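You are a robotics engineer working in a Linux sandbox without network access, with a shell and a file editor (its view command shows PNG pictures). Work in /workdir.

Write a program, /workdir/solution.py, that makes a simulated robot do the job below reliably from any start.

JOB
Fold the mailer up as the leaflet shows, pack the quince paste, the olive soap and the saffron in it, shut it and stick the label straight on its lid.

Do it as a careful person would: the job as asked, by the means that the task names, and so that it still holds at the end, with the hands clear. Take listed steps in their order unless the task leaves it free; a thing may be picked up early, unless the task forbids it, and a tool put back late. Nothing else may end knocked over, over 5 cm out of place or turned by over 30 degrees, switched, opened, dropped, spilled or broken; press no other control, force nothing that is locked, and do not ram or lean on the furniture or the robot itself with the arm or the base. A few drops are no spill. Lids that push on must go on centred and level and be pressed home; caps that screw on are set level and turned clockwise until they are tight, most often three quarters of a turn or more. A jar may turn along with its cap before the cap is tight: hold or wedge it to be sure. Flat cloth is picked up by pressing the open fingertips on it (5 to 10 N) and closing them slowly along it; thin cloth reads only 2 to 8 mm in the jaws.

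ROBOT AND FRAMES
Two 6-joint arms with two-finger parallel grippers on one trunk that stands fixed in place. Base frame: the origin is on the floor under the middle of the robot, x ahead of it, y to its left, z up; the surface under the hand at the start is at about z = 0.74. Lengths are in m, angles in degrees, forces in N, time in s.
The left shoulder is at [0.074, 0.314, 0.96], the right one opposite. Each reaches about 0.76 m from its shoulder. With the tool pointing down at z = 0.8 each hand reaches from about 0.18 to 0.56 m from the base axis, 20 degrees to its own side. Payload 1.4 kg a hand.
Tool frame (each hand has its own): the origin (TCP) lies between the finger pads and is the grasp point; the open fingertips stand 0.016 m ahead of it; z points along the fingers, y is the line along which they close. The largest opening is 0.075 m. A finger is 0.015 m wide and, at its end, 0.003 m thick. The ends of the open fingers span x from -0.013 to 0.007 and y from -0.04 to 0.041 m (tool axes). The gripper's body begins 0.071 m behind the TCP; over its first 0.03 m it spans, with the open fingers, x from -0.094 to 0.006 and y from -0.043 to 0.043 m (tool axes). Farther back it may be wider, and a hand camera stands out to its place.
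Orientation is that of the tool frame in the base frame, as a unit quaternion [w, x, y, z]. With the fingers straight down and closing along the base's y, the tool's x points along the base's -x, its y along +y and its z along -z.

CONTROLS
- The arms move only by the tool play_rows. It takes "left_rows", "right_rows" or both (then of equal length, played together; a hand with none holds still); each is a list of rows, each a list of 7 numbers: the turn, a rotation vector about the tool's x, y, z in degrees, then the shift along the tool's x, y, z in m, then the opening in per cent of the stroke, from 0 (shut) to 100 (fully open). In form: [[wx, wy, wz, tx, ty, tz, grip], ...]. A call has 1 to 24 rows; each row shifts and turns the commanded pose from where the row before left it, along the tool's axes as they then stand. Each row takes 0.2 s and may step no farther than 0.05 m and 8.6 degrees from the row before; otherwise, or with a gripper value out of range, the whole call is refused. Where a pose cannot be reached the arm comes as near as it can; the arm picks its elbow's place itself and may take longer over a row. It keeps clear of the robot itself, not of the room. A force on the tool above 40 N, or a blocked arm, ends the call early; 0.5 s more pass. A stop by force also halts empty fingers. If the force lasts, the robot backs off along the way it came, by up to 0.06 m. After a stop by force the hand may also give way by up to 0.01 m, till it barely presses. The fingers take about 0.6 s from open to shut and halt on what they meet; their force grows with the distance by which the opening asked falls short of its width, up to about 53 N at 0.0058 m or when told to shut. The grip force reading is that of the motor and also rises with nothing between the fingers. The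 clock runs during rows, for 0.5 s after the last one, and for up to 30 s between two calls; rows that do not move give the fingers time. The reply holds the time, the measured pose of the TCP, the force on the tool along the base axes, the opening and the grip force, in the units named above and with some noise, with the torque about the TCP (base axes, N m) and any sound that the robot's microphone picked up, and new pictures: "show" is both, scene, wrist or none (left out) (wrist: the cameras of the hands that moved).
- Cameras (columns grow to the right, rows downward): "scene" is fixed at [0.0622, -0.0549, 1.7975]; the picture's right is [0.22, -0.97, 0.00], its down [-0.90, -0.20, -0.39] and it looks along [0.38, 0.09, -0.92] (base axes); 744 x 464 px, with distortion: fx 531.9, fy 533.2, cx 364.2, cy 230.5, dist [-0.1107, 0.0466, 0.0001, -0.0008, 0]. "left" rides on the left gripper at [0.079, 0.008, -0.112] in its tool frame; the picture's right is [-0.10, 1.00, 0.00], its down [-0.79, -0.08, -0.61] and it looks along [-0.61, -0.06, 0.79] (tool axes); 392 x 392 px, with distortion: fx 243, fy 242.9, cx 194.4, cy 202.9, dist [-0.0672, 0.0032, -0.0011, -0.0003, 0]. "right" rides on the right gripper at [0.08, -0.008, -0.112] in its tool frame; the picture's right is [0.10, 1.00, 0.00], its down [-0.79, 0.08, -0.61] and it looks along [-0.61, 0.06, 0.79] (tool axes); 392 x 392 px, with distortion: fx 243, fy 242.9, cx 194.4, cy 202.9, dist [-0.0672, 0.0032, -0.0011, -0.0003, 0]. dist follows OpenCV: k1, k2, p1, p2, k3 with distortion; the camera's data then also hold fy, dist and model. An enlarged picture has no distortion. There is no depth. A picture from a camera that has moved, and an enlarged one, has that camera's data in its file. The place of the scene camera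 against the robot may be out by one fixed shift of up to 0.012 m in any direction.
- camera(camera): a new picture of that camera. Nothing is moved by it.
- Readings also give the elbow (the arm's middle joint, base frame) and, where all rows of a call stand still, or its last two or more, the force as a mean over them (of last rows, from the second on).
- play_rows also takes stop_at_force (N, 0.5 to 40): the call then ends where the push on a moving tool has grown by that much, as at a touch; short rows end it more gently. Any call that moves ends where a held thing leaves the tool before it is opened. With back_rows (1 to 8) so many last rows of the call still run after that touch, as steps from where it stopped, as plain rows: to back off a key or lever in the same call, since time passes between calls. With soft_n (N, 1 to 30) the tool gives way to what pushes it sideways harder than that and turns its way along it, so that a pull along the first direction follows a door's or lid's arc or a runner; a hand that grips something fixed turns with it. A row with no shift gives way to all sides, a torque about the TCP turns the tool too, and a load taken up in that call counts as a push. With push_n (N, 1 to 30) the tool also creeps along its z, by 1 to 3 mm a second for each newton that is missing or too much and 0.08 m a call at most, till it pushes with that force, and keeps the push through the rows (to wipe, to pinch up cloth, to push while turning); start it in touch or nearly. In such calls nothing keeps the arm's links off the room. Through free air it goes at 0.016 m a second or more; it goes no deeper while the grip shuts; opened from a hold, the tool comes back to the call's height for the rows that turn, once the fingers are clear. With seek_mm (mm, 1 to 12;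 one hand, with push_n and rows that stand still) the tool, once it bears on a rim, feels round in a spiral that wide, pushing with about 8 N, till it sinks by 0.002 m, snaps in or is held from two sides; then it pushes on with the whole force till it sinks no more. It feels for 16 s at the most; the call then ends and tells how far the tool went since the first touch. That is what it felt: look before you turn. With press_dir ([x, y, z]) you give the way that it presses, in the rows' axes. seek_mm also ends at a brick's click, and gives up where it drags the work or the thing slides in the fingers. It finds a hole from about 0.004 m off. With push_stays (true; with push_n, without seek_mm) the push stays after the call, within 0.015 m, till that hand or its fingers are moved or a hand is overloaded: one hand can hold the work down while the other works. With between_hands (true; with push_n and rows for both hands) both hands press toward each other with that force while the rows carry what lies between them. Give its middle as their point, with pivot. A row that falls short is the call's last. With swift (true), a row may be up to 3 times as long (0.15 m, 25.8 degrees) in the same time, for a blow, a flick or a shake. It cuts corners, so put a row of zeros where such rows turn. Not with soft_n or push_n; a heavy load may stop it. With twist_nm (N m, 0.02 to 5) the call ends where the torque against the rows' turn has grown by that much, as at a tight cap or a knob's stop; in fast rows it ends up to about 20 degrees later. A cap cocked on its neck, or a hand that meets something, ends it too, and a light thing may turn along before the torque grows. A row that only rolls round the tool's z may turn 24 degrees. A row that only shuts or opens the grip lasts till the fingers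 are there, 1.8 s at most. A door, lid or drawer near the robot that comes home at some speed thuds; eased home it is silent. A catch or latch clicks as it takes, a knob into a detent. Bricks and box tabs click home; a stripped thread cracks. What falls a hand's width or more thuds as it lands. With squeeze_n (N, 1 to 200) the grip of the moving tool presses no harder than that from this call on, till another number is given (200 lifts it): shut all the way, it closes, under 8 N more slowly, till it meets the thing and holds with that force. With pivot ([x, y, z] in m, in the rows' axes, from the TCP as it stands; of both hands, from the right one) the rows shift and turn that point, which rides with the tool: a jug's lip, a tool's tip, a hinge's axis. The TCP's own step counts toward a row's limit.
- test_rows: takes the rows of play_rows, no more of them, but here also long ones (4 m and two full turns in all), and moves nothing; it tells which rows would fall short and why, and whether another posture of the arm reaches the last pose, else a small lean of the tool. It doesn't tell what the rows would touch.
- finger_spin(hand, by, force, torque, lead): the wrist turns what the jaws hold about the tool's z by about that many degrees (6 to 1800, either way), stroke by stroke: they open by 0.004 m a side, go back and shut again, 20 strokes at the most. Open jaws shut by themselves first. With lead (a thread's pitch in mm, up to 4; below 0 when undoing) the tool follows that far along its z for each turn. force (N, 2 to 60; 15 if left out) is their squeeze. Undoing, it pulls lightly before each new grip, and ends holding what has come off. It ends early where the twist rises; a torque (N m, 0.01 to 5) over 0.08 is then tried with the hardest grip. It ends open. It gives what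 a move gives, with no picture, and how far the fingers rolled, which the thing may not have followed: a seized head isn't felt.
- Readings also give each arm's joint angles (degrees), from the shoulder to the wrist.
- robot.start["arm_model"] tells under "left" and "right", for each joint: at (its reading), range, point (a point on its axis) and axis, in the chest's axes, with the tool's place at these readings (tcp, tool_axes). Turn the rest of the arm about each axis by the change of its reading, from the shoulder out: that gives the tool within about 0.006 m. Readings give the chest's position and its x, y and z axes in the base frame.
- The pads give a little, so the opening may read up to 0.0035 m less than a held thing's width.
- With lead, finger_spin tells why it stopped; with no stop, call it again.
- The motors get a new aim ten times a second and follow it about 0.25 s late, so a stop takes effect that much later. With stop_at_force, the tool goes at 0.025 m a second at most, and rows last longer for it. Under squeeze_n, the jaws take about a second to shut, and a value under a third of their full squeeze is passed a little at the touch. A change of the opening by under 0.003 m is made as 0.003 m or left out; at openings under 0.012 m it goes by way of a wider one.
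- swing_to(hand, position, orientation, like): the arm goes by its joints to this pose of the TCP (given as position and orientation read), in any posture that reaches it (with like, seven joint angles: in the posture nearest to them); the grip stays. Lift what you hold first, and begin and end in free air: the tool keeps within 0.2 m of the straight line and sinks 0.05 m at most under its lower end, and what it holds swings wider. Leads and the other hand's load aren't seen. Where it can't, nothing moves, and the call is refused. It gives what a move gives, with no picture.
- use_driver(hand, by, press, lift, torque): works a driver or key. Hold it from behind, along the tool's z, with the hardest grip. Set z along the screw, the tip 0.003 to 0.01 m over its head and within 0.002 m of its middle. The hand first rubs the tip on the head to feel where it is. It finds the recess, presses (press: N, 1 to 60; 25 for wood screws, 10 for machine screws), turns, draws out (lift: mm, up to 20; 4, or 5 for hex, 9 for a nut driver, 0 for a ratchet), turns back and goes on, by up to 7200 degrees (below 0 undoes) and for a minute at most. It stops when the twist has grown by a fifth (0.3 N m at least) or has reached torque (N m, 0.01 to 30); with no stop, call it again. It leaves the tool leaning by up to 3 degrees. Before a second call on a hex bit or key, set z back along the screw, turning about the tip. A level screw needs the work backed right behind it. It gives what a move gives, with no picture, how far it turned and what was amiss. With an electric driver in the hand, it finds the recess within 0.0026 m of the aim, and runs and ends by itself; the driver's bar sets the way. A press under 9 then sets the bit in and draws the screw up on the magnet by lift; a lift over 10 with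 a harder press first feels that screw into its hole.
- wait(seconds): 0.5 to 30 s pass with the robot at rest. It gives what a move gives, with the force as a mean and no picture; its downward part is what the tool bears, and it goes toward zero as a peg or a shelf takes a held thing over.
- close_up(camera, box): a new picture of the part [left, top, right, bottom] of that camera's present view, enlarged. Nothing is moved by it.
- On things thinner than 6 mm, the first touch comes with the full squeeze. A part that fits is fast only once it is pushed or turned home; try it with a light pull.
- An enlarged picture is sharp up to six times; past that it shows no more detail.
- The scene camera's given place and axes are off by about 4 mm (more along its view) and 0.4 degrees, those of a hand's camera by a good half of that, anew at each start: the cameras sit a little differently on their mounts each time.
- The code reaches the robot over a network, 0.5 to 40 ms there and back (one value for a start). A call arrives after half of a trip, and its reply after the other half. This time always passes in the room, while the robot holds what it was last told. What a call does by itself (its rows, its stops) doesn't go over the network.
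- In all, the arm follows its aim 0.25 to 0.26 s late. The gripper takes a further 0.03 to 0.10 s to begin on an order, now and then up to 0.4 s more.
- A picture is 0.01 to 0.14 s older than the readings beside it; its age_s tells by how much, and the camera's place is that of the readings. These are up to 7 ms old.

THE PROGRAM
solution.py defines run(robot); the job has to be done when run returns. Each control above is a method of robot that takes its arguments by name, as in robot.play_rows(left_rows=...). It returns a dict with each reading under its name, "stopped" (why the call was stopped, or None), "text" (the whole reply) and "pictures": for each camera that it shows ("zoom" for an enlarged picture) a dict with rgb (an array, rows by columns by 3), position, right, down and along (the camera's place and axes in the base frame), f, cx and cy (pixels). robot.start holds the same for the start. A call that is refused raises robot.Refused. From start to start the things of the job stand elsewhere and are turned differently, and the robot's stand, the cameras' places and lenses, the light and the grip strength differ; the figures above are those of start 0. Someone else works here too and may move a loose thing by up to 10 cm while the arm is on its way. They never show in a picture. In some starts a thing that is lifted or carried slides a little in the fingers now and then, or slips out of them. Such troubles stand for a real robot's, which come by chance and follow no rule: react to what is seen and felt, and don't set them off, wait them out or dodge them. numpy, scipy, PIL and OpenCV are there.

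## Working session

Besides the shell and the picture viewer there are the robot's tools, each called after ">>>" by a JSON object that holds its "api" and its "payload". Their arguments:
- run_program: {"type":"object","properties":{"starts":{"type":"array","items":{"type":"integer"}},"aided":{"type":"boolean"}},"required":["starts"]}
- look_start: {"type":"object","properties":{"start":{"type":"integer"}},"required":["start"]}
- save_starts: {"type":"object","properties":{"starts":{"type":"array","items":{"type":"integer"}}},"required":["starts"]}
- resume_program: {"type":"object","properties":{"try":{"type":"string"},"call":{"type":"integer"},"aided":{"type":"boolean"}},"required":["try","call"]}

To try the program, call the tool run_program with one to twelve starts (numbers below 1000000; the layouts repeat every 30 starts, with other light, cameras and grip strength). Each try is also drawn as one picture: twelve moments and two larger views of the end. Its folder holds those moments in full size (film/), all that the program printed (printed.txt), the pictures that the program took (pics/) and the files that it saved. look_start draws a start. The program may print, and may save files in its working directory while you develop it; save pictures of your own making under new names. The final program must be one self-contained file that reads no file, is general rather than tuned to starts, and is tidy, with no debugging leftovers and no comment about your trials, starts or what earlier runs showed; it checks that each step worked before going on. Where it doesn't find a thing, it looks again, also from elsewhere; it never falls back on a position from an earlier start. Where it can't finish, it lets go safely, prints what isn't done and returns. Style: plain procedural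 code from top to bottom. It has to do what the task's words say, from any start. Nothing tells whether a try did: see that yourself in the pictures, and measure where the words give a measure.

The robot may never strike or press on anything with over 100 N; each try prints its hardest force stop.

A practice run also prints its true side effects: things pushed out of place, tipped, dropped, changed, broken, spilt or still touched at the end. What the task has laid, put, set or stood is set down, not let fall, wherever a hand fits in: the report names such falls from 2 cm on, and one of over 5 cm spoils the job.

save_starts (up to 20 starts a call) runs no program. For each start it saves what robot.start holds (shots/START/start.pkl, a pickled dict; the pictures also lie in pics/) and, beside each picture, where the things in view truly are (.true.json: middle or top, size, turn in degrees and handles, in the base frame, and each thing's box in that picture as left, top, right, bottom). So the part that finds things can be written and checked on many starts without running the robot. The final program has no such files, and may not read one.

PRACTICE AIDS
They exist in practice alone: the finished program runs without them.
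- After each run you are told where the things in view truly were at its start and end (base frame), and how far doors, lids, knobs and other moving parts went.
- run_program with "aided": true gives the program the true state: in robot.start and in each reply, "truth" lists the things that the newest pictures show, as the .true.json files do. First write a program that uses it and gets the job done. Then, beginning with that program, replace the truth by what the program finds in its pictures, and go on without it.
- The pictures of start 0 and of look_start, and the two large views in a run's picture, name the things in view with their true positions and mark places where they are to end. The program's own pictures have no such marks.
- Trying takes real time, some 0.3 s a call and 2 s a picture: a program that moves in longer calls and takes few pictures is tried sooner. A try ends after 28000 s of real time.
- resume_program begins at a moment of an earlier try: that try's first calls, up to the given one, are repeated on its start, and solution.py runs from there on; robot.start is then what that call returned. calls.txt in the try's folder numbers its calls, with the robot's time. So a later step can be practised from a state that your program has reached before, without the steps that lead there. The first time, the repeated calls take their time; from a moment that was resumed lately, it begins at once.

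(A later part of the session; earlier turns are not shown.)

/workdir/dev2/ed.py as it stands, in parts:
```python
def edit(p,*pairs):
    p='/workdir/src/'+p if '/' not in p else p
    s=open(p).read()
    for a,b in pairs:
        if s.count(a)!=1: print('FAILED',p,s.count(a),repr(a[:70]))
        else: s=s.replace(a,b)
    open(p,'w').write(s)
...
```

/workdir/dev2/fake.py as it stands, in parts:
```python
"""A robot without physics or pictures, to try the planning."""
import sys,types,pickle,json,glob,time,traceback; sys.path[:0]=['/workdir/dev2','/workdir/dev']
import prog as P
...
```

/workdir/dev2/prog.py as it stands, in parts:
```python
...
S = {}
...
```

```bash
cd /workdir; cat src/4_fit.py src/8_run.py
```

```text
# ---------------------------------------------------------------- seeing how far the mailer is folded

def panel_map():
    """The number of the panel that covers each square millimetre of the flat blank; its origin is in the middle."""
    numbers = np.full((601, 601), 255, np.uint8)
    for k, panel in enumerate(PANELS.values()):
        cv2.fillPoly(numbers, [np.int32(np.round(np.array(panel[3]) * 1000 + 300))], k)
    return numbers


def panel_under(points):
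    return PANEL_MAP[tuple(np.moveaxis(np.clip(np.int32(points[..., 1::-1] * 1000 + 300.5), 0, 600), -1, 0))]


PANEL_MAP = panel_map()
SLABS = [np.array([(x, y, z) for x, y in panel[3] for z in (-CARD / 2, CARD / 2)]) for panel in PANELS.values()]
SLAB_PANEL = np.repeat(np.arange(len(SLABS)), [len(slab) for slab in SLABS])


def edge_samples():
    """Points on the cut edges and the creases with their outward normals and their panels; the cut edges come first."""
    cut = len(OUTLINE)
    points, normals = [OUTLINE * [1, 1, 0]], [OUTWARD]
    for parent, point, axis, outline in PANELS.values():
        edge, outward = border(outline, 0.005)
        if parent and not parent.endswith("top"):
            on_crease = np.linalg.norm(np.cross(edge - point, axis), axis=1) < 0.0006
            points.append(edge[on_crease])
            normals.append(outward[on_crease])
    points, normals = np.vstack(points), np.vstack(normals)
    return points, normals, panel_under(points - 0.002 * normals) % len(PANELS), np.arange(len(points)) < cut


EDGE, EDGE_OUTWARD, EDGE_PANEL, IS_CUT = edge_samples()
EDGE_ALONG = np.cross(UP, EDGE_OUTWARD)


def on_panels(frames, numbers, points):
    return np.einsum("nij,nj->ni", frames[numbers, :3, :3], points) + frames[numbers, :3, 3]


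def frames_at(M, angles):
    return M @ np.array(list(panel_frames(angles).values()))


def mailer_points(angles):
    return on_panels(frames_at(S["M"], angles), SLAB_PANEL, np.vstack(SLABS))


def robot_in(pic):
    """A mask of the arms in a scene picture, or of the fingers in their hand's picture."""
    if (hand := pic["camera"]) not in HANDS:
        return arms_in(pic, 3, 0.06)
    fingers = np.split(project(pic, apply(pose(hand), finger_points(opening(hand)))), 2)
    return np.bitwise_or(*(filled(pic["log"].shape[:2], px) for px in fingers))


def with_evidence(pic):
    """Adds to a picture where it shows card (1) or table (-1), how its edges run, and the dark flutes of cut card."""
    log, scale = pic["log"], pic["f"] / np.linalg.norm(S["M"][:3, 3] - pic["position"]) / 1000
    warm, mask = warmth(log) - S["card"][pic["camera"]], silhouette(pic, frames_at(S["M"], S["angles"]))
    wood = (cv2.dilate(mask, np.ones((81, 81))) > mask) & (warm > 0.15) & (warm < 0.65)
    red, green, blue = cv2.split(cv2.GaussianBlur(log, (0, 0), 0.7) - np.median(log[wood | ~wood.any()], axis=0))
    foreign = cv2.morphologyEx(np.uint8((warm < -0.2) | (warm > 0.65)), cv2.MORPH_OPEN, np.ones((3, 3)))
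    clear, known = (1 - cv2.dilate(robot_in(pic) | other, np.ones((7, 7))) for other in (0, foreign))
    brown = np.clip(16 * (green - red) + 30 * (green - blue) + 0.75 * green + 4.8, 0, 1) * known
    card = np.tanh(9.5 * (green - red) + 7.7 * (blue - green) - 2.55 * np.maximum(green, -0.4) - 0.82) * brown
    flutes = cv2.morphologyEx(log[..., 1], cv2.MORPH_BLACKHAT, np.ones((max(int(4 * scale) | 1, 5),) * 2))
    flutes = cv2.GaussianBlur(np.minimum(flutes, 0.5) * known, (0, 0), 1.2 * scale) - 0.04 * known
    smooth = cv2.GaussianBlur(np.dstack([green, 2 * (red - blue)]), (0, 0), max(scale, 0.6))
    dx, dy = (cv2.Sobel(smooth, cv2.CV_32F, *order) / 8 * max(scale, 0.6) for order in ((1, 0), (0, 1)))
    strength = (dx * dx + dy * dy).sum(2)[..., None] + 0.04 ** 2
    edges = np.dstack([(dx * dx - dy * dy).sum(2), 2 * (dx * dy).sum(2)]) / strength * clear[..., None]
    return {**pic, "card": np.float32(card), "marks": np.float32(np.dstack([edges, flutes])), "scale": scale}


def silhouette(pic, frames):
    px = np.int32(np.clip(project(pic, on_panels(frames, SLAB_PANEL, np.vstack(SLABS))), -4e3, 4e3) * 16)
    mask = np.zeros(pic["log"].shape[:2], np.uint8)
    for k in range(len(SLABS)):
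        cv2.fillConvexPoly(mask, cv2.convexHull(px[SLAB_PANEL == k]), 1, shift=4)
    return mask


def agreement(pic, frames):
    """How well the picture bears out the mailer's silhouette and its visible edges, in square millimetres."""
    mask, points = silhouette(pic, frames), on_panels(frames, EDGE_PANEL, EDGE)
    local = (np.vstack([points, pic["position"]]) - frames[:, None, :3, 3]) @ frames[:, :3, :3]
    near, eye = local[:, :-1], local[:, -1:]
    part = np.clip(near[..., 2:] / (near[..., 2:] - eye[..., 2:] + 1e-9), 0, 1)
    crossed = panel_under(near + part * (eye - near)) == np.arange(len(SLABS))[:, None]
    shown = ~(crossed & (part[..., 0] > 0.006)).any(0)
    rays = (eye[EDGE_PANEL, 0] - EDGE)[shown]
    rays /= np.linalg.norm(rays, axis=1)[:, None]
    facing = np.maximum((rays * EDGE_OUTWARD[shown]).sum(1), 0) * IS_CUT[shown]
    distinct = np.interp(np.abs(rays[:, 2]), [0, 0.2], [0.3, 1])  # the edges of a panel seen edge-on fall together
    px = project(pic, points[shown])
    u, v = (project(pic, on_panels(frames, EDGE_PANEL, EDGE + 0.001 * EDGE_ALONG)[shown]) - px).T / pic["scale"]
    square, skew, flutes = np.nan_to_num(sample(pic["marks"], px)).T
    lined_up = (square * (v * v - u * u) - skew * 2 * u * v) / (np.hypot(u, v) + 1e-6)
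    area = cv2.mean(pic["card"], mask)[0] * cv2.countNonZero(mask) / pic["scale"] ** 2
    return area + 30 * lined_up @ distinct + 250 * flutes @ facing


def refine(score, x, spread, rounds):
    """Raises score(x) with tries from a cloud that moves to the best of them and takes their shape."""
    random, cloud = np.random.default_rng(0), np.diag(np.square(spread))
    for _ in range(rounds):
        best = np.array(sorted(random.multivariate_normal(x, cloud, 36), key=score)[-8:])
        x, cloud = best.mean(0), 0.75 * cloud + 0.25 * (best - x).T @ (best - x) / len(best)
    return x


def loose_creases():
    """The creases that have been bent and that no latched side holds fast."""
    fast = [name for side in S["latched"] for name in PANELS
            if name in ("front", "back") or name.startswith(side) and "wing" not in name]
    return [name for name in S["angles"] if name not in fast]


def fit_mailer(pictures, M, doubtful):
    """The mailer's pose and crease angles that agree best with the pictures; the doubtful ones may be far out."""
    names = list(dict.fromkeys([*doubtful, *loose_creases()]))
    usual, sure = np.array([S["angles"][name] for name in names], float), np.arange(len(names)) >= len(doubtful)

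    def state(x):
        return M @ level(*x[:2] / 1000, x[2], 0), {**S["angles"], **dict(zip(names, x[3:]))}

    def score(x):
        frames = frames_at(*state(x))
        return sum(agreement(pic, frames) for pic in pictures) - np.where(sure, 8, 2) @ np.abs(x[3:] - usual)
    x = climb(lambda x: score(np.r_[x, usual]), np.zeros(3), (20, 20, 8), 2)[0]
    x = refine(score, np.r_[x, usual], np.r_[5, 5, 2, np.where(sure, 3, 8)], 14)
    for k, name in enumerate(doubtful, 3):
        angles = range(-60 if name.endswith(("ear", "lid")) else -9, 112, 3)
        x = max([x, *(np.r_[x[:k], angle, x[k + 1:]] for angle in angles)], key=score)
    return state(refine(score, x, np.r_[1.5, 1.5, 0.7, np.where(sure, 2, 4)], 22))


def watching(hand):
    """Whether the hand is free and has the mailer before its camera."""
    x, y, z = apply(np.linalg.inv(pose(hand)), S["M"][:3, 3]) - [0.08, 0, -0.128]
    return hand not in (S["load"], S["held"] and S["held"][0]) and z > 0.15 and -0.9 < x / z < 0 and abs(y / z) < 0.6


def mismatch(pictures, frames):
    """The share of the mailer's silhouette in which the pictures show the table."""
    shown = np.concatenate([pic["card"][silhouette(pic, frames) > 0] for pic in pictures])
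    return (shown < -0.4).sum() / np.count_nonzero(shown) if np.count_nonzero(shown) > 3000 else 1.0


def see(creases=()):
    """Fits the mailer to new pictures; the named creases are thought to stand at these angles, but may be anywhere."""
    S["angles"].update(creases)
    for margin in (0.03, 0.06, 0.12):
        if S["held"]:
            follow()
        before, pictures = S["M"], [snapshot(hand) for hand in HANDS if watching(hand)]
        pictures = [with_evidence(pic) for pic in (*pictures, scene_of(mailer_points(S["angles"]), margin))]
        S["M"], S["angles"] = fit_mailer(pictures, before, list(creases))
        if S["held"]:
            hand, *grips = S["held"]
            S["held"] = hand, *(np.linalg.inv(S["M"]) @ before @ grip for grip in grips)
        if mismatch(pictures, frames_at(S["M"], S["angles"])) < 0.25 and apart(before, S["M"])[0] < 0.03:
            return
    raise Trouble("the mailer doesn't look as it should")
# ---------------------------------------------------------------- the job

STEPS = [(survey, "find the mailer"),
         (clear_table, "clear the place of work"),
         (lay_out, "lay the blank out"),
         (lift_flaps, "break the first creases"),
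         (fold_back_wall, "fold the back wall"),
         (fold_front_wall, "fold the front wall"),
         (turn_to_robot, "turn the mailer"),
         (fold_right_side, "fold the right side"),
         (fold_left_side, "fold the left side"),
         (pack_cartons, "pack the cartons"),
         (fold_wings, "fold the wings"),
         (shut_lid, "shut the lid"),
         (stick_label, "stick the label on")]


def retreat(hand):
    """Brings a hand up over the mailer's height and out to its own side."""
    T = aimed(hand)
    spot = np.clip(T[:2, 3], (0.27, -0.4), (0.42, 0.5))
    highs = [frame(P[:3, :3], [*spot, TABLE + height])
             for height in (0.27, 0.23, 0.19) for P in (T, standby(hand), parked(hand))]
    fly(hand, [high for high in highs if best_joints(hand, high)[1] < 1][:1] + [parked(hand)], hold=1)


def withdraw():
    """Takes all force off, lets go of everything and brings the hands well clear of the mailer."""
    if S["load"]:
        put_back(S["load"])
    for hand in sorted(HANDS, key=lambda hand: bool(S["held"]) and hand == S["held"][0]):
        T, gap = pose(hand), min(opening(hand) + 0.014, STROKE)
        start_afresh(hand)
        for move in (lambda: settle(hand), lambda: go(hand, T, gap=gap, hold=2, squeeze_n=200),
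                     lambda: go(hand, backed(T, 0.06), step=0.015), lambda: retreat(hand)):
            try:
                move()
            except Trouble as trouble:
                print(f"The {hand} hand is hindered: {trouble}.")
    S.update(held=None, load=None)


def take_stock():
    """Looks afresh at a mailer that is partly folded."""
    if S["angles"]:
        stand_by()
        see({name: S["angles"][name] for name in loose_creases()})


def attempt(step, tries=3):
    """Runs a step, and again from where things stand if it fails; tells whether it is done."""
    for again in range(tries):
        try:
            if again:
                take_stock()
            step()
            return True
        except Trouble as trouble:
            print(f"Trouble: {trouble}.")
            withdraw()
    return False


def run(robot):
    begin(robot)
    for k, (step, _) in enumerate(STEPS):
        if not attempt(step):
            print(f"Not done: {', '.join(name for _, name in STEPS[k:])}.")
            return
    print("The mailer is folded, packed, shut and labelled.")
```

```bash
cd /workdir; cat src/6_fold.py
```

```text
# ---------------------------------------------------------------- laying the blank out

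WORK_PLACES = [level(x, y, 0) for x in (0.41, 0.395) for y in (0.10, 0.08, 0.12)]
MOST_TURN = 48
ROOM = cv2.distanceTransform(1 - blank_mask(0, 0.4, 0.002), cv2.DIST_L2, 5) * 0.002
FINGERS = np.array([(x, y, -d) for d in np.arange(0, 0.07, 0.002) for x in np.linspace(0.006, -0.008 - 0.67 * d, 5)
                    for y in np.array([-1, 1]) * np.interp(d, [0, 0.03, 0.07], [0.003, 0.007, 0.022])])


def room_round(M, obstacles):
    """How near the flat blank at M comes to the obstacles."""
    cells = apply(np.linalg.inv(M), obstacles)[:, 1::-1] / 0.002 + 200
    return ROOM[tuple(np.int32(np.clip(cells, 0, 400)).T)].min()


def next_place(home, obstacles):
    """Where one stroke should take the blank: on towards home, and clear of the obstacles."""
    def cost(goal):
        lack = sum(max(margin - room_round(M, obstacles), 0) for M in between(S["M"], goal, 5))
        distance, angle = apart(goal, home)
        return 4 * lack + distance * np.interp(angle, [10, 40], [1, 0.4]) + 0.003 * angle
    margin = np.clip(room_round(home, obstacles) - 0.002, 0.002, 0.02)
    yaw = yaw_of(S["M"])
    turns = np.clip(-yaw, -MOST_TURN, MOST_TURN) * np.array([1, 0.6, 0.3, 0])
    goals = [level(x, y, yaw + turn) for x in np.arange(0.32, 0.48, 0.015) for y in np.arange(0.0, 0.21, 0.02)
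             for turn in turns]
    return min((goal for goal in goals if apart(S["M"], goal)[0] < 0.13), key=cost)


def drag(goal, force=8):
    """Slides and turns the blank with a fingertip of each hand pressed on it; as they slip, they turn farther."""
    start, turn = S["M"], np.clip(1.5 * yaw_of(np.linalg.inv(S["M"]) @ goal), -MOST_TURN, MOST_TURN)
    goal = level(*goal[:2, 3], yaw_of(start) + turn)
    ahead, down, ways = np.clip(0.38 - min(start[0, 3], goal[0, 3]), 0, 0.05), [], []
    for hand in HANDS:
        spot = start[:3, :3].T @ rot(UP, 12 - turn / 2) @ [ahead, -0.095 * SIGN[hand], CARD / 2]
        points = np.array([apply(M, spot) for M in [start, *between(start, goal, 8)]])
        out = (points - shoulder(hand)) * [1, 1, 0]
        lean = max(0.1, 3 * (np.linalg.norm(out, axis=1).max() - 0.44))
        R = tool_axes(lean * unit(out.mean(0)) + 0.1 * SIGN[hand] * Y - UP, -X)
        down.append(resting(frame(R, points[0])))
        ways.append([(resting(frame(R, b)), force * (0.55 * start[:3, :3].T @ unit(b - a) - UP))
                     for a, b in zip(points, points[1:])])
    fly("left", *(raised(T, 0.04) for T in down), gap=0.0)
    go("left", *([T, (T, -force * UP)] for T in down))
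    go("left", *ways, step=0.012, hold=2)
    go("left", *([aimed(hand), raised(aimed(hand), 0.04)] for hand in HANDS), step=0.02)
    park()


def lies_near(M, distance, angle):
    return np.all(np.less(apart(S["M"], M), (distance, angle)))


def lay_out():
    """Brings the blank to the work place, its lid to the left, and refines the arms' calibration there."""
    obstacles = np.vstack([find_leaflet(), *(rim(*thing) for thing in S["things"].values())])
    home = min(WORK_PLACES, key=lambda M: apart(M, WORK_PLACES[0])[0] - 4 * min(room_round(M, obstacles), 0.014))
    find_blank()
    for _ in range(14):
        goal = next_place(home, obstacles)
        if lies_near(home, 0.015, 7) or lies_near(goal, 0.015, 7):
            break
        drag(goal)
        if find_blank() and lies_near(home, 0.03, 10):
            break
    require(lies_near(home, 0.03, 10), "the blank can't be brought to the work place")
    for hand in HANDS:
        sight(hand, VIEWS[3:])


# ---------------------------------------------------------------- the front and back walls

def press(hand, spot, pointing, force, via=(0, -0.02, 0.06), camera=-X):
    """Holds the card down with the shut fingers."""
    T = resting(at(spot, pointing, camera))
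    fly(hand, shifted(T, via), gap=0.0)
    go(hand, [raised(T, 0.01), T, (raised(T, -0.001), -force * UP)], step=0.015)


def clear_of_body(hand, x):
    """This place across the blank, or one farther out if the blank lies so near that the arm would meet the robot."""
    return x + np.clip(0.395 + S[hand]["errors"][6] - S["M"][0, 3], 0, 0.04)


def unpress(hand, via=(0, -0.02, 0.07)):
    T = aimed(hand)
    go(hand, [T, raised(T, 0.012), shifted(T, via)], step=0.025)


def against(name, angles, spot, R):
    """The pose in which the shut fingers just touch the panel's outer face at spot, and the way into that face."""
    F = panel_frames({**S["angles"], **angles})[name]
    points = FINGERS @ (F[:3, :3].T @ R).T + [*spot, 0]
    depth = max(p[2] for p in points if within(name, p)) + CARD / 2
    return S["M"] @ frame(R, apply(F, [*spot, -depth])), F[:3, 2]


def sweep(name, spot, keys, axes, step=8):
    """A way that pushes a panel round its crease; each key is its angle, the force and what `axes` takes."""
    keys, way = np.array(keys, float), []
    for a, b in zip(keys, keys[1:]):
        for angle, force, *attitude in np.linspace(a, b, int(abs(b[0] - a[0]) / step) + 2)[bool(way):]:
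            T, inward = against(name, {name: angle}, spot, axes(*attitude))
            way.append((T, force * inward))
    return way


def break_crease(name, along, length, hand="left", angle=55):
    """Lifts a flat flap: one finger pins its crease, the other grips its edge, and the hand rolls over."""
    _, point, axis, _ = PANELS[name]
    out, crease = np.cross(UP, axis), point + along * X
    pointing, arm = -UP - 0.05 * out, S[hand]
    inner = -np.sign(tool_axes(pointing, -X)[:, 1] @ out)

    def astride(gap, height):
        return finger(at(crease + (gap / 2 - 0.0005) * out + height * UP, pointing, -X), x=-0.001)

    def rolled(degrees):
        load = np.interp(degrees, [20, 45], [1, 0.55]) * (-22 * UP - out)
        return turned(astride(length, 0), crease - 0.002 * out, axis, degrees), load
    wide = min(length + 0.011, STROKE)
    fly(hand, astride(wide - 0.007, 0.03), gap=wide)
    arm["contact"] = np.array([-0.001, 0, 0])
    low = astride(wide - 0.007, 0)
    go(hand, [raised(low, 0.007), raised(low, 0.003), low, (low, -UP), (low, -12 * UP)])
    arm["contact"] = np.array([-0.001, inner * length / 4, 0])
    go(hand, (astride(length, 0), -14 * UP), gap=0.0, squeeze_n=8, hold=2)
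    go(hand, rolled(0), squeeze_n=12, hold=2)
    arm["contact"] = np.array([-0.001, inner * (length / 2 + 0.002), 0])
    go(hand, [rolled(b) for b in (0, 3, 6, 9, 12, 14)])
    go(hand, [rolled(b) for b in (14, 14, 17, 20, 23, 26, 30, *np.linspace(35, angle, 4))], squeeze_n=18, hold=3)
    go(hand, turned(astride(length + 0.008, 0.003), crease, axis, angle), gap=STROKE, squeeze_n=200, hold=1)
    arm["contact"] = np.zeros(3)
    fly(hand, turned(astride(length + 0.008, 0.06), crease, axis, angle / 2))
    stand_by()


def fold(name, usual, least, action, tries=3):
    """Repeats the action till the crease is seen to rest at the least angle; `usual` is where it is looked for."""
    for _ in range(tries):
        if S["angles"].setdefault(name, 0) < least:
            action()
            see({name: usual})
    require(S["angles"][name] >= least, f"the {name} doesn't stay folded")


def lift_flaps():
    """Leaves the front wall and the tuck flap standing off the table, so that a finger can get under them."""
    fold("front", 22, 15, lambda: break_crease("front", -0.045, 0.0643), tries=5)
    fold("tuck", 20, 14, lambda: break_crease("tuck", 0.0, 0.0589), tries=5)


def behind_back(radius, angle, force, inward=0.0, steep=0.55):
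    """The left fingers at this radius and angle from the back wall's crease, pushing round it."""
    r = rot(X, angle) @ Y
    return at([0.02, 0.054, 0] + radius * r, [0.4, -0.75, -steep], -X), force * np.cross(X, r) - inward * r


def tuck_grip(back, tuck, radius=0.033, lid=0.0):
    """The left hand's pose that pinches the tuck flap from its free edge."""
    F = panel_frames({"back": back, "lid": lid, "tuck": tuck})["tuck"]
    return S["M"] @ F @ frame(tool_axes([0.5, -0.87, 0], -X), [-0.015, 0.2237 + radius, 0])


def pinch_tuck():
    back, lid, tuck = (S["angles"].get(name, 0.0) for name in ("back", "lid", "tuck"))
    end = tuck_grip(back, 30, lid=lid)
    way = [frame(end[:3, :3], tuck_grip(back, tuck, radius, lid)[:3, 3]) for radius in (0.095, 0.07, 0.052)]
    fly("left", raised(way[0], 0.015), gap=0.026)
    go("left", [way[0], way[1], (way[2], NO_FORCE, 0.026), (end, NO_FORCE, 0.018)], hold=1)
    go("left", end, gap=0.0, squeeze_n=200, hold=1)
    require(opening("left") > 0.001, "the tuck flap is not between the fingers")


def raise_back():
    """Draws the tuck flap up and pulls the lid taut by it, so that only the back wall's crease gives."""
    def drawn(angle, pull=0.0, bend=0.0, gap=0.0):
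        r = rot(X, angle) @ Y
        return tuck_grip(angle, np.interp(angle, [0, 60], [30, 5])), pull * r + bend * np.cross(X, r), gap
    start = max(S["angles"].get("back", 0.0) + 0.6 * S["angles"].get("lid", 0.0), 0.0)
    press("right", (-0.02, 0.022, CARD / 2), [0.05, 0.6, -0.8], 20)
    pinch_tuck()
    arc = [drawn(angle, 5, 1.7) for angle in np.linspace(start + 12, 102, 10)]
    go("left", [drawn(start, 3), drawn(start + 4, 5, 0.5), *arc], (aimed("right"), -20 * UP - 2 * Y), step=0.016,
       hold=3)
    require(opening("left") > 0.001, "the tuck flap has left the fingers")
    go("left", [drawn(90, 1, 0.7), drawn(75, 0, 0.3), drawn(55)], step=0.025)
    go("left", [drawn(55, gap=0.02)] * 2 + [backed(drawn(55)[0], 0.045)], step=0.02)
    S["angles"].update(back=52, lid=0, tuck=15)


def crease_back():
    """Bends the back wall far over, so that it springs back to upright."""
    fly("left", behind_back(0.25, 33, 0, 0, 0.4)[0], gap=0.0)
    go("left", [behind_back(0.14, 28, 0, 0, 0.3), behind_back(0.054, 36, 0, 0, 0.3)], step=0.025)
    x = clear_of_body("right", -0.04)
    if S["right"]["push"].any():
        unpress("right", (0, -0.03, 0.02))
    else:
        fly("right", at([x, -0.06, 0.09], [0.45, 0.7, -0.63], -X))
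    press("right", (x, -0.03, CARD / 2), [0.45, 0.7, -0.63], 14, (0, -0.005, 0.02))
    go("left", [behind_back(0.054, 80, 2.5, 1, 0.4), behind_back(0.054, 100, 4.5, 1, 0.55),
                *(behind_back(0.055, angle, 4.5, 1, 0.8) for angle in (115, 125, 132))])
    go("left", [behind_back(0.057, 138, 8, 1, 0.8), behind_back(0.057, 147, 16, -2, 0.9)], (aimed("right"), -6 * UP),
       step=0.004, hold=3)
    for force in (20, 24, 28):
        go("left", behind_back(0.057, 150, force, -3, 0.9), hold=5)
        if fingertip("left")[2] < 0.027:
            break
    pause(4)
    go("left", [behind_back(0.055, angle, force, 0, 0.7)
                for angle, force in ((140, 4), (125, 2), (110, 1), (95, 0), (80, 0), (70, 0))], step=0.012)
    go("left", backed(aimed("left"), 0.08), step=0.03)
    unpress("right")
    stand_by()


def fold_back_wall():
    S["angles"] = {"back": 0, "lid": 0, **S["angles"]}
    if S["angles"]["back"] < 42:
        if S["angles"]["back"] + S["angles"]["lid"] < 8:
            lift_flaps()
        raise_back()
    crease_back()
    see({"back": 88, "lid": -12, "tuck": 15, "left back ear": -35, "right back ear": -35})
    require(S["angles"]["back"] > 65, "the back wall doesn't stay up")


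def pass_the_lid():
    """Takes the left hand over the upright lid if it is behind it."""
    if fingertip("left")[1] > 0.12:
        fly("left", [at([-0.1, 0.22, 0.27], [0.5, -0.2, -0.8], -X), at([-0.1, -0.01, 0.25], [0.5, 0, -0.8], -X)])


def push_front_wall(top=148):
    """Holds the floor down and bends the front wall far over, so that it springs back to upright."""
    def way(keys, step=8):
        return sweep("front", (0.05, -0.108), keys, lambda y, z: tool_axes([0.1, y, z], -X), step)
    start, steep, flat = S["angles"]["front"], (0.57, -0.82), (0.75, -0.66)
    pass_the_lid()
    press("left", (-0.035, 0.018, CARD / 2), [0.4, 0.08, -0.85], 22)
    rising = way([(start, 0, *steep), (start + 20, 3.5, *steep), (max(70, start + 30), 4.5, *steep),
                  (133, 4.5, *flat)], 6)
    fly("right", shifted(rising[0][0], [0, -0.015, 0.05]), gap=0.0)
    go("right", [shifted(rising[0][0], -0.014 * Y), rising[0][0]], step=0.012)
    go("right", rising)
    go("right", way([(133, 4.5, *flat), (140, 9, *flat), (top, 18, *flat)], 4), (aimed("left"), -10 * UP), hold=3)
    pause(3)
    go("right", way([(top, 14, *flat), (138, 4, *flat), (100, 0, *flat), (65, 0, *flat)], 15), step=0.012)
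    go("right", backed(aimed("right"), 0.07), step=0.03)
    unpress("left", (0, -0.02, 0.1))
    fly("left", at([-0.13, -0.01, 0.26], [0.5, 0, -0.8], -X), standby("right"), hold=1)


def fold_front_wall():
    S["angles"].update({"left front ear": -28, "right front ear": -28})
    fold("front", 86, 68, push_front_wall, tries=2)


# ---------------------------------------------------------------- holding and carrying the mailer

def pinch(hand, x=0.055, lean=0.6, wall=88, height=0.036):
    """Takes hold of the front wall, which the hand will keep at the angle `wall` once the mailer is set down."""
    s = SIGN[hand]

    def grip(angle):
        on_blank = frame(tool_axes([-s * lean, 1, 0], s * X), [s * x, -0.054 - height, 0])
        return panel_frames({"front": angle})["front"] @ on_blank
    loose = grip(S["angles"]["front"])
    fly(hand, shifted(S["M"] @ loose, [0, -0.007, 0.06]), gap=0.034)
    go(hand, S["M"] @ loose, step=0.015)
    go(hand, S["M"] @ loose, gap=0.0, squeeze_n=200, hold=1)
    require(opening(hand) > 0.001, "the front wall is not between the fingers")
    S["held"], S["angles"]["front"] = (hand, loose, grip(wall)), wall


def follow():
    """Takes the mailer's pose from the hand that holds it."""
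    hand, _, firm = S["held"]
    T = pose(hand)
    yaw = yaw_of(T @ np.linalg.inv(firm))
    S["M"] = level(*(T[:3, 3] - rot(UP, yaw) @ firm[:3, 3])[:2], yaw)


def carry(goal, rise=0.01):
    """Carries the mailer just clear of the table and holds it down at the goal."""
    hand, loose, firm = S["held"]
    way = [raised(M @ loose, rise) for M in [S["M"], *between(S["M"], goal, 8)]]
    down = [raised(goal @ loose, 0.004), goal @ loose, *((goal @ firm, -force * UP) for force in (1, 4, 8))]
    go(hand, [aimed(hand), *way, *down], step=0.015, turn=6, hold=1)
    require(opening(hand) > 0.001, "the mailer has left the fingers")
    follow()


def let_go():
    hand, _, firm = S["held"]
    go(hand, S["M"] @ firm)
    go(hand, aimed(hand), gap=0.019, hold=1)
    go(hand, backed(aimed(hand), 0.06), step=0.025)
    S["held"] = None


def hand_over(hand, goal, **grip):
    """Lets the mailer go, looks where it stands, takes it with this hand and sets it down at the goal."""
    if S["held"]:
        let_go()
    stand_by()
    see()
    pinch(hand, **grip)
    carry(goal)


def turn_to_robot():
    pass_the_lid()
    pinch("left", 0.045, 0.35)
    carry(level(0.42, 0.15, -98))


# ---------------------------------------------------------------- the ears and the side walls

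def leaning(s, outward, back, camera):
    """Tool axes for the mailer's side s: the hand leans outward and to the back; camera is that one's bearing."""
    mirror = np.array([s, 1, 1])
    return tool_axes(-mirror * [*np.tan(np.radians([outward, back])), 1], mirror * (rot(UP, camera) @ X))


def push_ear(hand, wall):
    """Bends an ear far in, so that it springs back to square."""
    s, name = SIGN[hand], f"{hand} {wall} ear"
    if wall == "back":
        spot = 0.124 * s, 0.071
        keys = [(-58, 0, 50, -5, 272), (-40, 0, 50, -5, 272), (20, 2, 52, -10, 260), (45, 2.3, 48, -30, 250),
                (65, 2.5, 45, -38, 250), (100, 2.6, 38, -48, 250), (125, 2.7, 36, -50, 258), (155, 2.8, 30, -50, 268)]
    else:
        spot = 0.125 * s, -0.087
        keys = [(*key, 34, -7, 330) for key in ((-50, 0), (-32, 0), (20, 2), (65, 2.3), (110, 2.3), (150, 2.3))]
    back = [keys[-1], *((angle, 0, *attitude) for angle, _, *attitude in keys[-2::-1] if angle > 60)]
    way = sweep(name, spot, keys, lambda *attitude: leaning(s, *attitude))
    fly(hand, shifted(backed(way[0][0], 0.035), [0.01 * s, 0, 0.03]), gap=0.0)
    go(hand, way[0][0], step=0.02)
    go(hand, way, step=0.01, feel=hand)
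    pause(2)
    go(hand, sweep(name, spot, back, lambda *attitude: leaning(s, *attitude), 15), step=0.015)
    go(hand, backed(aimed(hand), 0.06), step=0.03)
    fly(hand, standby(hand), hold=1)


def fold_ears(hand):
    ears = [f"{hand} {wall} ear" for wall in ("back", "front")]
    see({ear: S["angles"][ear] for ear in ears})
    for ear in ears:
        fold(ear, 87, 66, lambda: push_ear(hand, ear.split()[1]), tries=2)


def stand_back_wall_up(hand):
    """Draws the lid forward by its wing; the back wall has to be upright for a side to close over its ear."""
    s, start = SIGN[hand], np.clip(S["angles"]["back"] + S["angles"]["lid"] / 2 - 12, 60, 72)
    way = [against(f"{hand} wing", {"back": angle, "lid": -10}, (0.127 * s, 0.178), leaning(s, 54, -18, 284))[0]
           for angle in np.linspace(start, 90, 5)]
    fly(hand, shifted(way[0], [0.035 * s, 0, 0.02]), gap=0.0)
    go(hand, way, step=0.015, hold=1)
    go(hand, [way[0], shifted(way[0], [0.035 * s, 0, 0.02])], step=0.012)


def roll_side(hand):
    """Tips the mailer to get under its side flap, pushes that up, and rolls it in over the ears with open jaws."""
    s, (holder, _, firm) = SIGN[hand], S["held"]

    def tip(x, z, lean, force=(0, 0), gap=0.0, y=-0.008):
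        R = leaning(s, lean, np.interp(lean, [15, 45], [-26, -15]), np.interp(lean, [40, 48], [270, 290]))
        T = finger(S["M"] @ frame(R, [s * x, y, z]), y=-np.sign(R[0, 1]) * s * gap / 2)
        return T, np.array([s * force[0], 0, force[1]]), gap

    def circling(centre, radius, angle, lean, force, gap=0.0, back=0.0):
        c, d = cos_sin(angle)
        return tip(centre[0] + radius * c, centre[1] + radius * d, lean, (-force * d - back, force * c), gap)

    def rolled(angle, lean, back=4):
        radius = np.interp(angle, [160, 220], [0.04, 0.046])
        gap = (0.008 - radius * cos_sin(angle)[0]) / cos_sin(lean)[0]
        return circling((0.088, 0.067), radius, angle, lean, 4, min(gap, STROKE), back)

    def tipped(angle):
        return turned(S["M"] @ firm, -0.093 * s * X, -s * Y, angle), -6 * UP
    outer, top, inner = (S["angles"].setdefault(f"{hand} {part}", 0) for part in ("outer", "top", "inner"))
    rising = [((0.093, 0), 0.104, angle, lean, 1.2, gap) for angle, lean, gap in (
        (38, 48, 0), (50, 48, 0), (62, 48, 0), (72, 47, 0.03), (82, 45, 0.06), (92, 44, STROKE))]
    over = [((0.089, 0.067), 0.04, angle, 44, force, STROKE)
            for angle, force in ((105, 2), (120, 3), (135, 3.5), (150, 4))]
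    fly(hand, tip(0.24, 0.046, 48, y=-0.022)[0], gap=0.0)
    if top + inner > 70:
        rising = []
        over = [((0.088 + out, 0.067 + out / 3), 0.04, 162, 44, 0, gap, back)
                for out, gap, back in ((0.06, STROKE, 0), (0.03, STROKE, 0), *[(0, 0.064, 1)] * 4)]
        go(hand, [tip(0.2, 0.11, 46, gap=STROKE), circling(*over[0])], step=0.015)
    elif outer > 28:
        go(hand, tip(0.195, 0.025, 48), step=0.015)
    else:
        go(holder, [tipped(angle) for angle in (0, 5, 10, 16)], step=0.015, hold=1)
        require(pose(holder)[2, 3] > aimed(holder)[2, 3] - 0.003, "the mailer doesn't tip")
        go(hand, tip(0.198, 0.042, 48, y=-0.015), step=0.015)
        go(hand, [tip(0.194, 0.046, 48, (0, 0.5)), tip(0.192, 0.05, 48, (0, 1)), tip(0.19, 0.053, 48, (-0.5, 1.2)),
                  tip(0.187, 0.055, 48, (-0.5, 1.2))],
           [tipped(11), tipped(7), tipped(3), (S["M"] @ firm, s * X - 10 * UP)], step=0.003)
    follow()
    rising, over = ([circling(*key) for key in keys] for keys in (rising, over))
    go(hand, rising + over, (S["M"] @ firm, 2 * s * X - 11 * UP), step=0.006, feel=hand)
    go(hand, [rolled(*key) for key in (
        (162, 44, 1), (174, 42, 2), (186, 38, 3), (198, 31), (210, 24), (222, 16), (235, 8, 3))], step=0.005)


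def clicked(side):
    """Whether a click has been heard since the rolling of this side began."""
    return S["clicks"] > S[side].get("clicks", np.inf)


def latch_side(hand):
    """Squeezes the rolled side upright, then draws it down in a light grip till its tabs click into their slots."""
    s = SIGN[hand]

    def jaws(z, force, gap, lean=0):
        place = [s * (0.0947 - max(gap, 0.01) / 2), -0.008, z]
        return S["M"] @ frame(leaning(s, lean, -26, 270), place), -s * X * (gap > 0.015) - force * UP, gap
    go(hand, jaws(0.014, 2, 0.037), (aimed(OTHER[hand]), -12 * UP), step=0.004, hold=1, squeeze_n=200)
    pause(3)
    moves = [([jaws(0.015, -0.5, gap)], 200) for gap in np.arange(0.0305, 0.014, -0.0031)]
    for lean in (0, -8) * 7:
        moves += [([jaws(0.017, 0, 0)] * 3, 200), ([jaws(0.017, 0, 0.014)] * 2 + [jaws(0.034, 0, 0.014)], 200),
                  ([jaws(0.034, 0, 0)] * 4 + [jaws(0.034, 4, 0), jaws(0.018, 5, 0, lean)], 4)]
    for way, squeeze in moves:
        if not clicked(hand) and opening(hand) > 0.004:
            go(hand, way, step=0.003, hold=1, squeeze_n=squeeze)
    free = jaws(0.02, 0, 0)[0]
    go(hand, [(free, NO_FORCE, 0.026)] * 3 + [raised(free, 0.072)], step=0.025, squeeze_n=200)
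    fly(hand, standby(hand), hold=1)
    require(clicked(hand), f"the {hand} side's tabs don't click")


def fold_side(hand, goal, **grip):
    """Folds the ears of one side in and rolls the side over them, while the other hand holds the mailer at the goal."""
    if not clicked(hand):
        hand_over(OTHER[hand], goal, **grip)
        if S["angles"].get(f"{hand} outer", 0) < 28:
            fold_ears(hand)
        stand_back_wall_up(hand)
        S[hand]["clicks"] = S["clicks"]
        roll_side(hand)
        S["angles"].update({f"{hand} outer": 52, f"{hand} top": 54, f"{hand} inner": 62})
        latch_side(hand)
    S["latched"].append(hand)
    S["angles"].update({"back": 90, "front": 90, f"{hand} front ear": 90, f"{hand} back ear": 90,
                        f"{hand} outer": 90, f"{hand} top": 80, f"{hand} inner": 99})


def fold_right_side():
    fold_side("right", level(0.42, 0.15, -98))


def fold_left_side():
    fold_side("left", level(0.42, 0.11, -86), x=0.045, wall=90)
```

```bash
cd /workdir; cat src/7_close.py; grep -n "def begin" -A22 src/2_motion.py
```

```text
# ---------------------------------------------------------------- packing and shutting

LID_HINGE = np.array([0.053, 0.065])
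LID_LENGTH = 0.1047
BOX = (0.19, 0.115, 0.066)


def pack_cartons():
    """The quince paste pushes the soap over to the left, and the saffron pushes both."""
    hand_over("right", level(0.40, 0.12, -112), x=0.045, wall=90)
    let_go()
    park()
    for name, xs in zip(CARTONS, ((-0.032, -0.032, -0.032), (0.026, 0.026, 0.006), (0.048, 0.056, 0.044))):
        if not inside(name):
            S["things"].update(mailer=(S["M"], BOX), lid=(S["M"] @ shift(0.075 * Y), (0.28, 0.04, 0.23)))
            pack(name, xs)


def lid_frame(panel, **angles):
    """Where the flat blank's frame lies for the lid or a flap of it, the back wall being upright."""
    return S["M"] @ panel_frames({**S["angles"], "back": 91, **angles})[panel]


def wing_axes(hand):
    s, (c, d) = SIGN[hand], cos_sin(50)
    return tool_axes([-s * d, -c, 0], s * X)


def break_wing(hand):
    """Pinches a wing and rolls it in: while its crease is whole, a push would rather bend the lid."""
    wing = f"{hand} wing"

    def grip(angle):
        return lid_frame(wing, **{wing: angle}) @ frame(wing_axes(hand), [0.114 * SIGN[hand], 0.17, 0])
    start = S["angles"][wing]
    fly(hand, backed(grip(start), 0.06), gap=0.036)
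    go(hand, grip(start), step=0.02)
    go(hand, grip(start), gap=0.0, squeeze_n=200, hold=1)
    require(opening(hand) > 0.001, f"the {wing} is not between the fingers")
    go(hand, [grip(angle) for angle in np.linspace(start, 72, 7)[1:]], turn=6, hold=3)
    go(hand, [grip(55), grip(38)], turn=7)
    go(hand, [(grip(38), NO_FORCE, 0.03)] * 2 + [backed(grip(38), 0.055)], step=0.02)


def push_wing(hand):
    """Pushes a wing in with one finger and squeezes it flat on the lid, so that it springs back to square."""
    s, held, lid, R = SIGN[hand], aimed(OTHER[hand]), lid_frame("lid"), wing_axes(hand)

    def tip(angle, gap, force=0.0):
        (c, d), radius = cos_sin(angle), np.interp(angle, [60, 110], [0.034, 0.042])
        depth = radius * d + np.interp(angle, [0, 20, 50, 90, 140], [-0.005, 0.004, 0.002, 0.001, 0.004])
        point = [s * (0.0865 + radius * c + 0.0015 * d), np.interp(angle, [40, 80], [0.166, 0.176]), depth - gap / 2]
        return lid @ frame(R, point), S["M"][:3, :3].T @ lid[:3, :3] @ [-s * force * d, 0, force * c], gap
    if S["angles"][f"{hand} wing"] < 25:
        break_wing(hand)
    start = tip(0, 0.03)[0]
    fly(hand, shifted(backed(start, 0.03), [0.01 * s, 0, 0.02]), gap=0.03)
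    go(hand, start, (held, -16 * UP), step=0.02)
    go(hand, [tip(25, 0.045), tip(45, 0.06, 0.8), tip(58, 0.07, 1.4),
              *(tip(angle, 0.07, 2) for angle in (72, 85, 100, 115, 130))], feel=hand)
    go(hand, [tip(140, 0.056, 1.5), (lid @ frame(R, [0.046 * s, 0.178, 0.005]), -s * X, 0.0)], step=0.003, hold=3,
       squeeze_n=200)
    pause(3)
    go(hand, [tip(140, 0.056)] + [tip(angle, 0.07) for angle in (120, 100, 80)])
    go(hand, shifted(backed(aimed(hand), 0.04), [0.02 * s, 0, 0.02]), (held, -8 * UP), step=0.03)
    fly(hand, standby(hand), gap=0.0, hold=1)


def fold_wings():
    for hand, goal, grip in (("left", level(0.41, 0.07, -78), dict(x=0.045)),
                             ("right", level(0.41, 0.10, -98), dict(x=0.04, lean=1.1, height=0.045))):
        if S["angles"].get(f"{hand} wing", 0) < 86:
            hand_over(OTHER[hand], goal, wall=89.5, **grip)
            see()
            fold(f"{hand} wing", 98, 86, lambda: push_wing(hand), tries=2)


def on_tuck(lid, tuck, x=0.04, radius=0.038):
    """The right hand's pose that pinches the tuck flap from its right corner."""
    c, d = cos_sin(42)
    return lid_frame("tuck", lid=lid, tuck=tuck) @ frame(tool_axes([-d, -c, 0], X), [x, 0.2237 + radius, 0])


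def bend_tuck():
    """Pinches the tuck flap and rolls it in past square; the right hand keeps it there."""
    lid, tuck = S["angles"]["lid"], S["angles"]["tuck"] + 3
    start = on_tuck(lid, tuck)
    fly("right", backed(start, 0.07), gap=0.052)
    go("right", start, step=0.02)
    go("right", start, gap=0.0, squeeze_n=200, hold=1)
    require(opening("right") > 0.001, "the tuck flap is not between the fingers")
    go("right", [(on_tuck(np.interp(t, [0, 0.7], [lid, -21]), tuck + t * (108 - tuck)),
                  min(3 * t, 1) * (2 * Y - 6 * UP)) for t in np.linspace(0, 1, 13)[1:]], step=0.01, turn=6)


def ridge_axes(lid):
    return leaning(-1, 45, np.interp(lid, [-20, 0, 25, 50, 62, 80, 90], [10, 7, -6, -22, -25, 0, 5]), 0)


def astride_ridge(lid, tuck, radius, force, extra=0.0):
    """The left jaws over the ridge of lid and tuck flap: one finger on the flap at this radius, one behind the lid."""
    m, n, R = np.array(cos_sin(lid)), np.array(cos_sin(lid + tuck)), ridge_axes(lid)
    p = LID_HINGE + LID_LENGTH * np.array([-m[1], m[0]]) + radius * np.array([-n[1], n[0]]) + CARD / 2 * n
    gap = min(((LID_HINGE - p) @ m + CARD / 2) / abs(R[1:, 1] @ m) + extra, STROKE)
    return finger(S["M"] @ frame(R, [-0.012, *p]), 0.006, -np.sign(R[1, 1]) * gap / 2), np.array([0, *force]), gap


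def on_lid(lid, force, gap=0.044):
    """The left hand's rear finger on the lid near the ridge."""
    m, R = np.array(cos_sin(lid)), ridge_axes(lid)
    p = LID_HINGE + (LID_LENGTH - 0.033) * np.array([-m[1], m[0]]) + CARD / 2 * m
    return finger(S["M"] @ frame(R, [-0.012, *p]), 0.006, np.sign(R[1, 1]) * gap / 2), -force * UP, gap


def take_over_tuck():
    """The left jaws come down over the ridge and keep the flap bent, and the right hand leaves."""
    first = astride_ridge(-17, 106, 0.047, (0, 0), 0.016)
    fly("left", [S["M"] @ frame(leaning(-1, 40, -12, 0), [-0.1, -0.02, 0.2]), shifted(first[0], [-0.03, 0, 0.025])],
        gap=0.068)
    go("left", [first, astride_ridge(-17, 110, 0.047, (0.2, -4), 0.008)])
    go("right", aimed("right"))
    go("right", aimed("right"), gap=0.012, hold=1)
    go("right", [on_tuck(-21, 105, 0.05, 0.07), on_tuck(-21, 95, 0.08, 0.085)], step=0.015)
    fly("right", standby("right"))


def lower_lid():
    """Swings the lid down till the tuck flap is inside the front wall."""
    go("left", [astride_ridge(*key) for key in (
        (-10, 114, 0.047, (0.5, -4.8), 0.002), (0, 114, 0.047, (0.6, -4.6)), (12, 114, 0.047, (0.6, -4.5)),
        (25, 114, 0.047, (1, -4.5)), (38, 114, 0.047, (1.2, -4.2)), (50, 114, 0.047, (1.5, -4)),
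        (56, 114, 0.046, (1.5, -4)), (63, 114, 0.044, (1.5, -4.2)))], step=0.005, hold=1)
    go("left", [on_lid(72, 4.5), on_lid(80, 4.5), on_lid(90, 5)], step=0.004)


def press_lid():
    """Presses the lid home; while it stops short, it is worked to either side in turn."""
    home, _, gap = on_lid(90, 0)
    for sideways in (0, 3, -3, 4, -4, 5, -5, 5, -5):
        go("left", [(home, -4 * UP, gap), (home, sideways * X - 10 * UP, gap)], hold=5)
        if pose("left")[2, 3] < home[2, 3] + 0.003:
            break
        go("left", [(home, -2 * UP, gap), raised(home, 0.016)])
    go("left", [aimed("left"), raised(home, 0.02), shifted(home, [0, -0.02, 0.09])])


def shut_lid():
    if S["angles"]["lid"] > 70:
        fly("left", shifted(on_lid(75, 0)[0], [0, -0.02, 0.06]), gap=0.044)
        go("left", on_lid(75, 0))
    else:
        if S["held"] and S["held"][0] == "left":
            carry(level(0.41, 0.10, -90))
        else:
            hand_over("left", level(0.41, 0.10, -90), x=0.04, lean=1.1, wall=89.5, height=0.045)
        see()
        bend_tuck()
        let_go()
        take_over_tuck()
        lower_lid()
    press_lid()
    stand_by()
    S["angles"]["tuck"] = 88
    see({"lid": 88})
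    require(S["angles"]["lid"] > 86, "the lid doesn't stay shut")
    S["things"]["mailer"] = S["M"], BOX
    S["things"].pop("lid", None)


# ---------------------------------------------------------------- the label

LABEL_PLACE = np.array([0.017, 0.0, 0.064])


def label_grip(pitch, turn):
    """The hand's pose on the label's free end, in the label's frame; it is pitched, then turned in the jaws' plane."""
    return frame(rot(X, -pitch) @ rot(UP, turn) @ tool_axes(Y, X), [0, -0.029, 0.003])


def laying(turn, slope, pitch, height=0.0):
    """The hand's pose with the label's far end over its place on the lid and its near end raised by the slope."""
    far = LABEL_PLACE + [0, 0.042, height]
    return S["M"] @ frame(label_grip(pitch, turn)[:3, :3], far + rot(X, -slope) @ (-0.071 * Y))


def label_near(L, least):
    """The label's pose if the scene camera shows that share of it near L, else None."""
    seen = fit_thing("label", scene_of(apply(L, corners(SIZES["label"])), 0.04), L, least)
    return seen and seen[0]


def take_label():
    """Pinches the end that overhangs the feeder and peels the label off; returns the hand's turn on it."""
    L = find("label")
    grips = [(pitch, turn) for pitch in (30, 40, 50) for turn in (-15, 0, -25, 15)]

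    def awkwardness(grip):
        way = [L @ shift([0, -back, up]) @ label_grip(*grip)
               for back, up in ((0.02, 0.1), (0.03, 0.03), (0, 0), (0, 0.11))]
        miss = max(best_joints("right", T)[1] for T in (*way, laying(grip[1], 30, 30, 0.05), laying(grip[1], 8, 26)))
        elbow = best_joints("right", way[2])[0][2]
        return max(miss, 0.2), not fits("right", way[2], 0.03, but=["label", "feeder"]), -min(elbow, 35)
    pitch, turn = min(grips, key=awkwardness)

    def moved(back, up):
        return L @ shift([0, -back, up]) @ label_grip(pitch, turn)
    fly("right", [moved(0.02, 0.1), moved(0.03, 0.03)], gap=0.034)
    go("right", [moved(0.022, 0), moved(0, 0)], step=0.01, hold=6, feel="right")
    stay("right", 0.0, squeeze_n=15, hold=2)
    go("right", [moved(-0.003, 0.012), moved(-0.008, 0.03), moved(-0.01, 0.055)], step=0.004)
    go("right", moved(0, 0.11), step=0.015)
    fly("right", laying(turn, 30, 30, 0.05), hold=3)
    require(label_near(L, 0.75) is None, "the label stays on its feeder")
    return turn


def undoing_slip(turn):
    """The move that makes up for it if the label, which droops from the fingers, has clearly slid in them."""
    due = raised(pose("right") @ np.linalg.inv(label_grip(0, turn)) @ hinge(-0.029 * Y, X, -6), 0.002)
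    flat, seen = level(*due[:2, 3], yaw_of(due)), label_near(due, 0.55)
    slip = np.eye(4) if seen is None else np.linalg.inv(flat) @ seen
    aside, askew = slip[0, 3], yaw_of(slip)
    return flat @ level(-aside * (abs(aside) > 0.008), 0, -askew * (abs(askew) > 4), 0) @ np.linalg.inv(flat)


def lay_label(turn):
    """Lays the label down from its far end on; the left hand keeps it there while the right slides off the glue."""
    down = [laying(turn, 30, 30, 0.025)] * 4 + [laying(turn, slope, max(slope, 26)) for slope in (30, 20, 12, 8)]
    go("right", list(undoing_slip(turn) @ down), step=0.004, hold=1, feel="right")
    press("left", LABEL_PLACE + 0.016 * Y, [0.6, -0.25, -0.8], 7, (0, 0, 0.04), camera=0.3 * Y - X)
    end = aimed("right")
    go("right", end, gap=0.006, hold=2)
    go("right", [shifted(end, [0, -0.016, 0.002]), shifted(end, [0, -0.026, 0.004])], step=0.004)
    unpress("left", (-0.05, 0.02, 0.04))
    go("right", [shifted(end, [0.01, -0.028, 0.025]), shifted(end, [0.1, -0.01, 0.06])], step=0.02)
    fly("right", parked("right"))


def press_label():
    """Dabs the label down along its whole length."""
    def over(y, height):
        return finger(at(LABEL_PLACE + [0, y, height], [0.05, 0.25, -1], -Y), x=0.006)
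    fly("left", over(0.012, 0.02), gap=0.03)
    for y in (0.012, -0.001, -0.013, -0.025, -0.037, 0.025, 0.037):
        dab = [(over(y, -0.001), -8 * UP)] * 3
        go("left", [over(y, 0.008), over(y, 0.002), over(y, 0), *dab, over(y, 0), over(y, 0.008)], step=0.012)
    go("left", over(0, 0.05), step=0.02)
    park()


def stick_label():
    place = S["M"] @ shift(LABEL_PLACE)
    park()
    if label_near(place, 0.6) is None:
        lay_label(take_label())
    press_label()
    seen = label_near(place, 0.6)
    if seen is None:
        fly("left", standby("left"), hold=1)
        seen, _ = fit_thing("label", snapshot("left"), place, 0.6) or (None, None)
        park()
    require(seen is not None, "the label is not on the lid")
    require(apart(seen, place)[1] < 6, "the label is askew")


36:def begin(robot):
37-    """Sets up what is known of the arms. `errors` holds joint zeros, base shift and the camera's mount."""
38-    S.clear()
39-    S.update(robot=robot, reply=robot.start, M=np.eye(4), angles={}, things={}, card={}, held=None, load=None,
40-             clicks=0, latched=[])
41-    S["scene"] = {**robot.start["pictures"]["scene"], "correction": np.eye(4)}
42-    chest = np.array(robot.start["chest position"])
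43-    for hand in HANDS:
44-        model = robot.start["arm_model"][hand]
45-        S[hand] = dict(
46-            zero=np.array(model["at"])[JOINTS], range=np.array(model["range"])[JOINTS].T,
47-            points=np.array(model["point"])[JOINTS] + chest, axes=np.array([unit(model["axis"][j]) for j in JOINTS]),
48-            tool=frame(Rotation.from_matrix(np.array(model["tool_axes"]).T).as_matrix(), model["tcp"] + chest),
49-            errors=np.zeros(15), contact=np.zeros(3), way=np.zeros(6), gap=STROKE, sightings=[])
50-        start_afresh(hand)
51-
52-
53-def start_afresh(hand):
54-    """Takes the measured pose for the commanded one."""
55-    S[hand].update(command=read_pose(hand), sent=read_joints(hand), push=NO_FORCE)
56-    S[hand]["aim"] = joints(hand)
57-
58-
```

```bash
cd /workdir; cat > /tmp/e.py <<'EOF'
import sys; sys.path.insert(0,'/workdir/dev2')
from ed import edit
edit('6_fold.py',
('''    """Repeats the action till the crease is seen to rest at the least angle; `usual` is where it is looked for."""
    for _ in range(tries):
        if S["angles"].setdefault(name, 0) < least:
            action()
''','''    """Does the action till the crease is seen to rest at the least angle; `usual` is where it is looked for."""
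    for _ in range(tries):
        if S["angles"].setdefault(name, 0) < least or (name, least) not in S["worked"]:
            action()
            S["worked"].add((name, least))
'''))
edit('2_motion.py', ('clicks=0, latched=[])', 'clicks=0, latched=[], worked=set())'))
edit('4_fit.py', ('S["angles"])) < 0.25 and', 'S["angles"])) < 0.2 and'))
EOF
cat dev2/ed.py; python3 /tmp/e.py; python3 dev2/build.py -; python3 /tmp/unused.py; awk 'length>120' src/*.py; timeout 550 python3 dev2/fake.py "[0]" 1 13 3.5 2>&1 | tail -8
```

```text
def edit(p,*pairs):
    p='/workdir/src/'+p if '/' not in p else p
    s=open(p).read()
    for a,b in pairs:
        if s.count(a)!=1: print('FAILED',p,s.count(a),repr(a[:70]))
        else: s=s.replace(a,b)
    open(p,'w').write(s)
def cut(p,a,b,new):
    p='/workdir/src/'+p if '/' not in p else p
    s=open(p).read(); i=s.find(a); j=s.find(b,i+1) if b else len(s)
    if min(i,j)<0: print('FAILED cut',p,a,b)
    else: open(p,'w').write(s[:i]+new+s[j:])
unused run
undefined set()
0  23 55 92 145 174 183 278 374 517 606 654 731 calls 383 views [3, 3, 3, 3] drags 2 [('olive soap', ('left', 180, 35), [0.38, 0.49]), ('saffron', ('right', 0, 35), [0.38, -0.21])] cpu 5
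```

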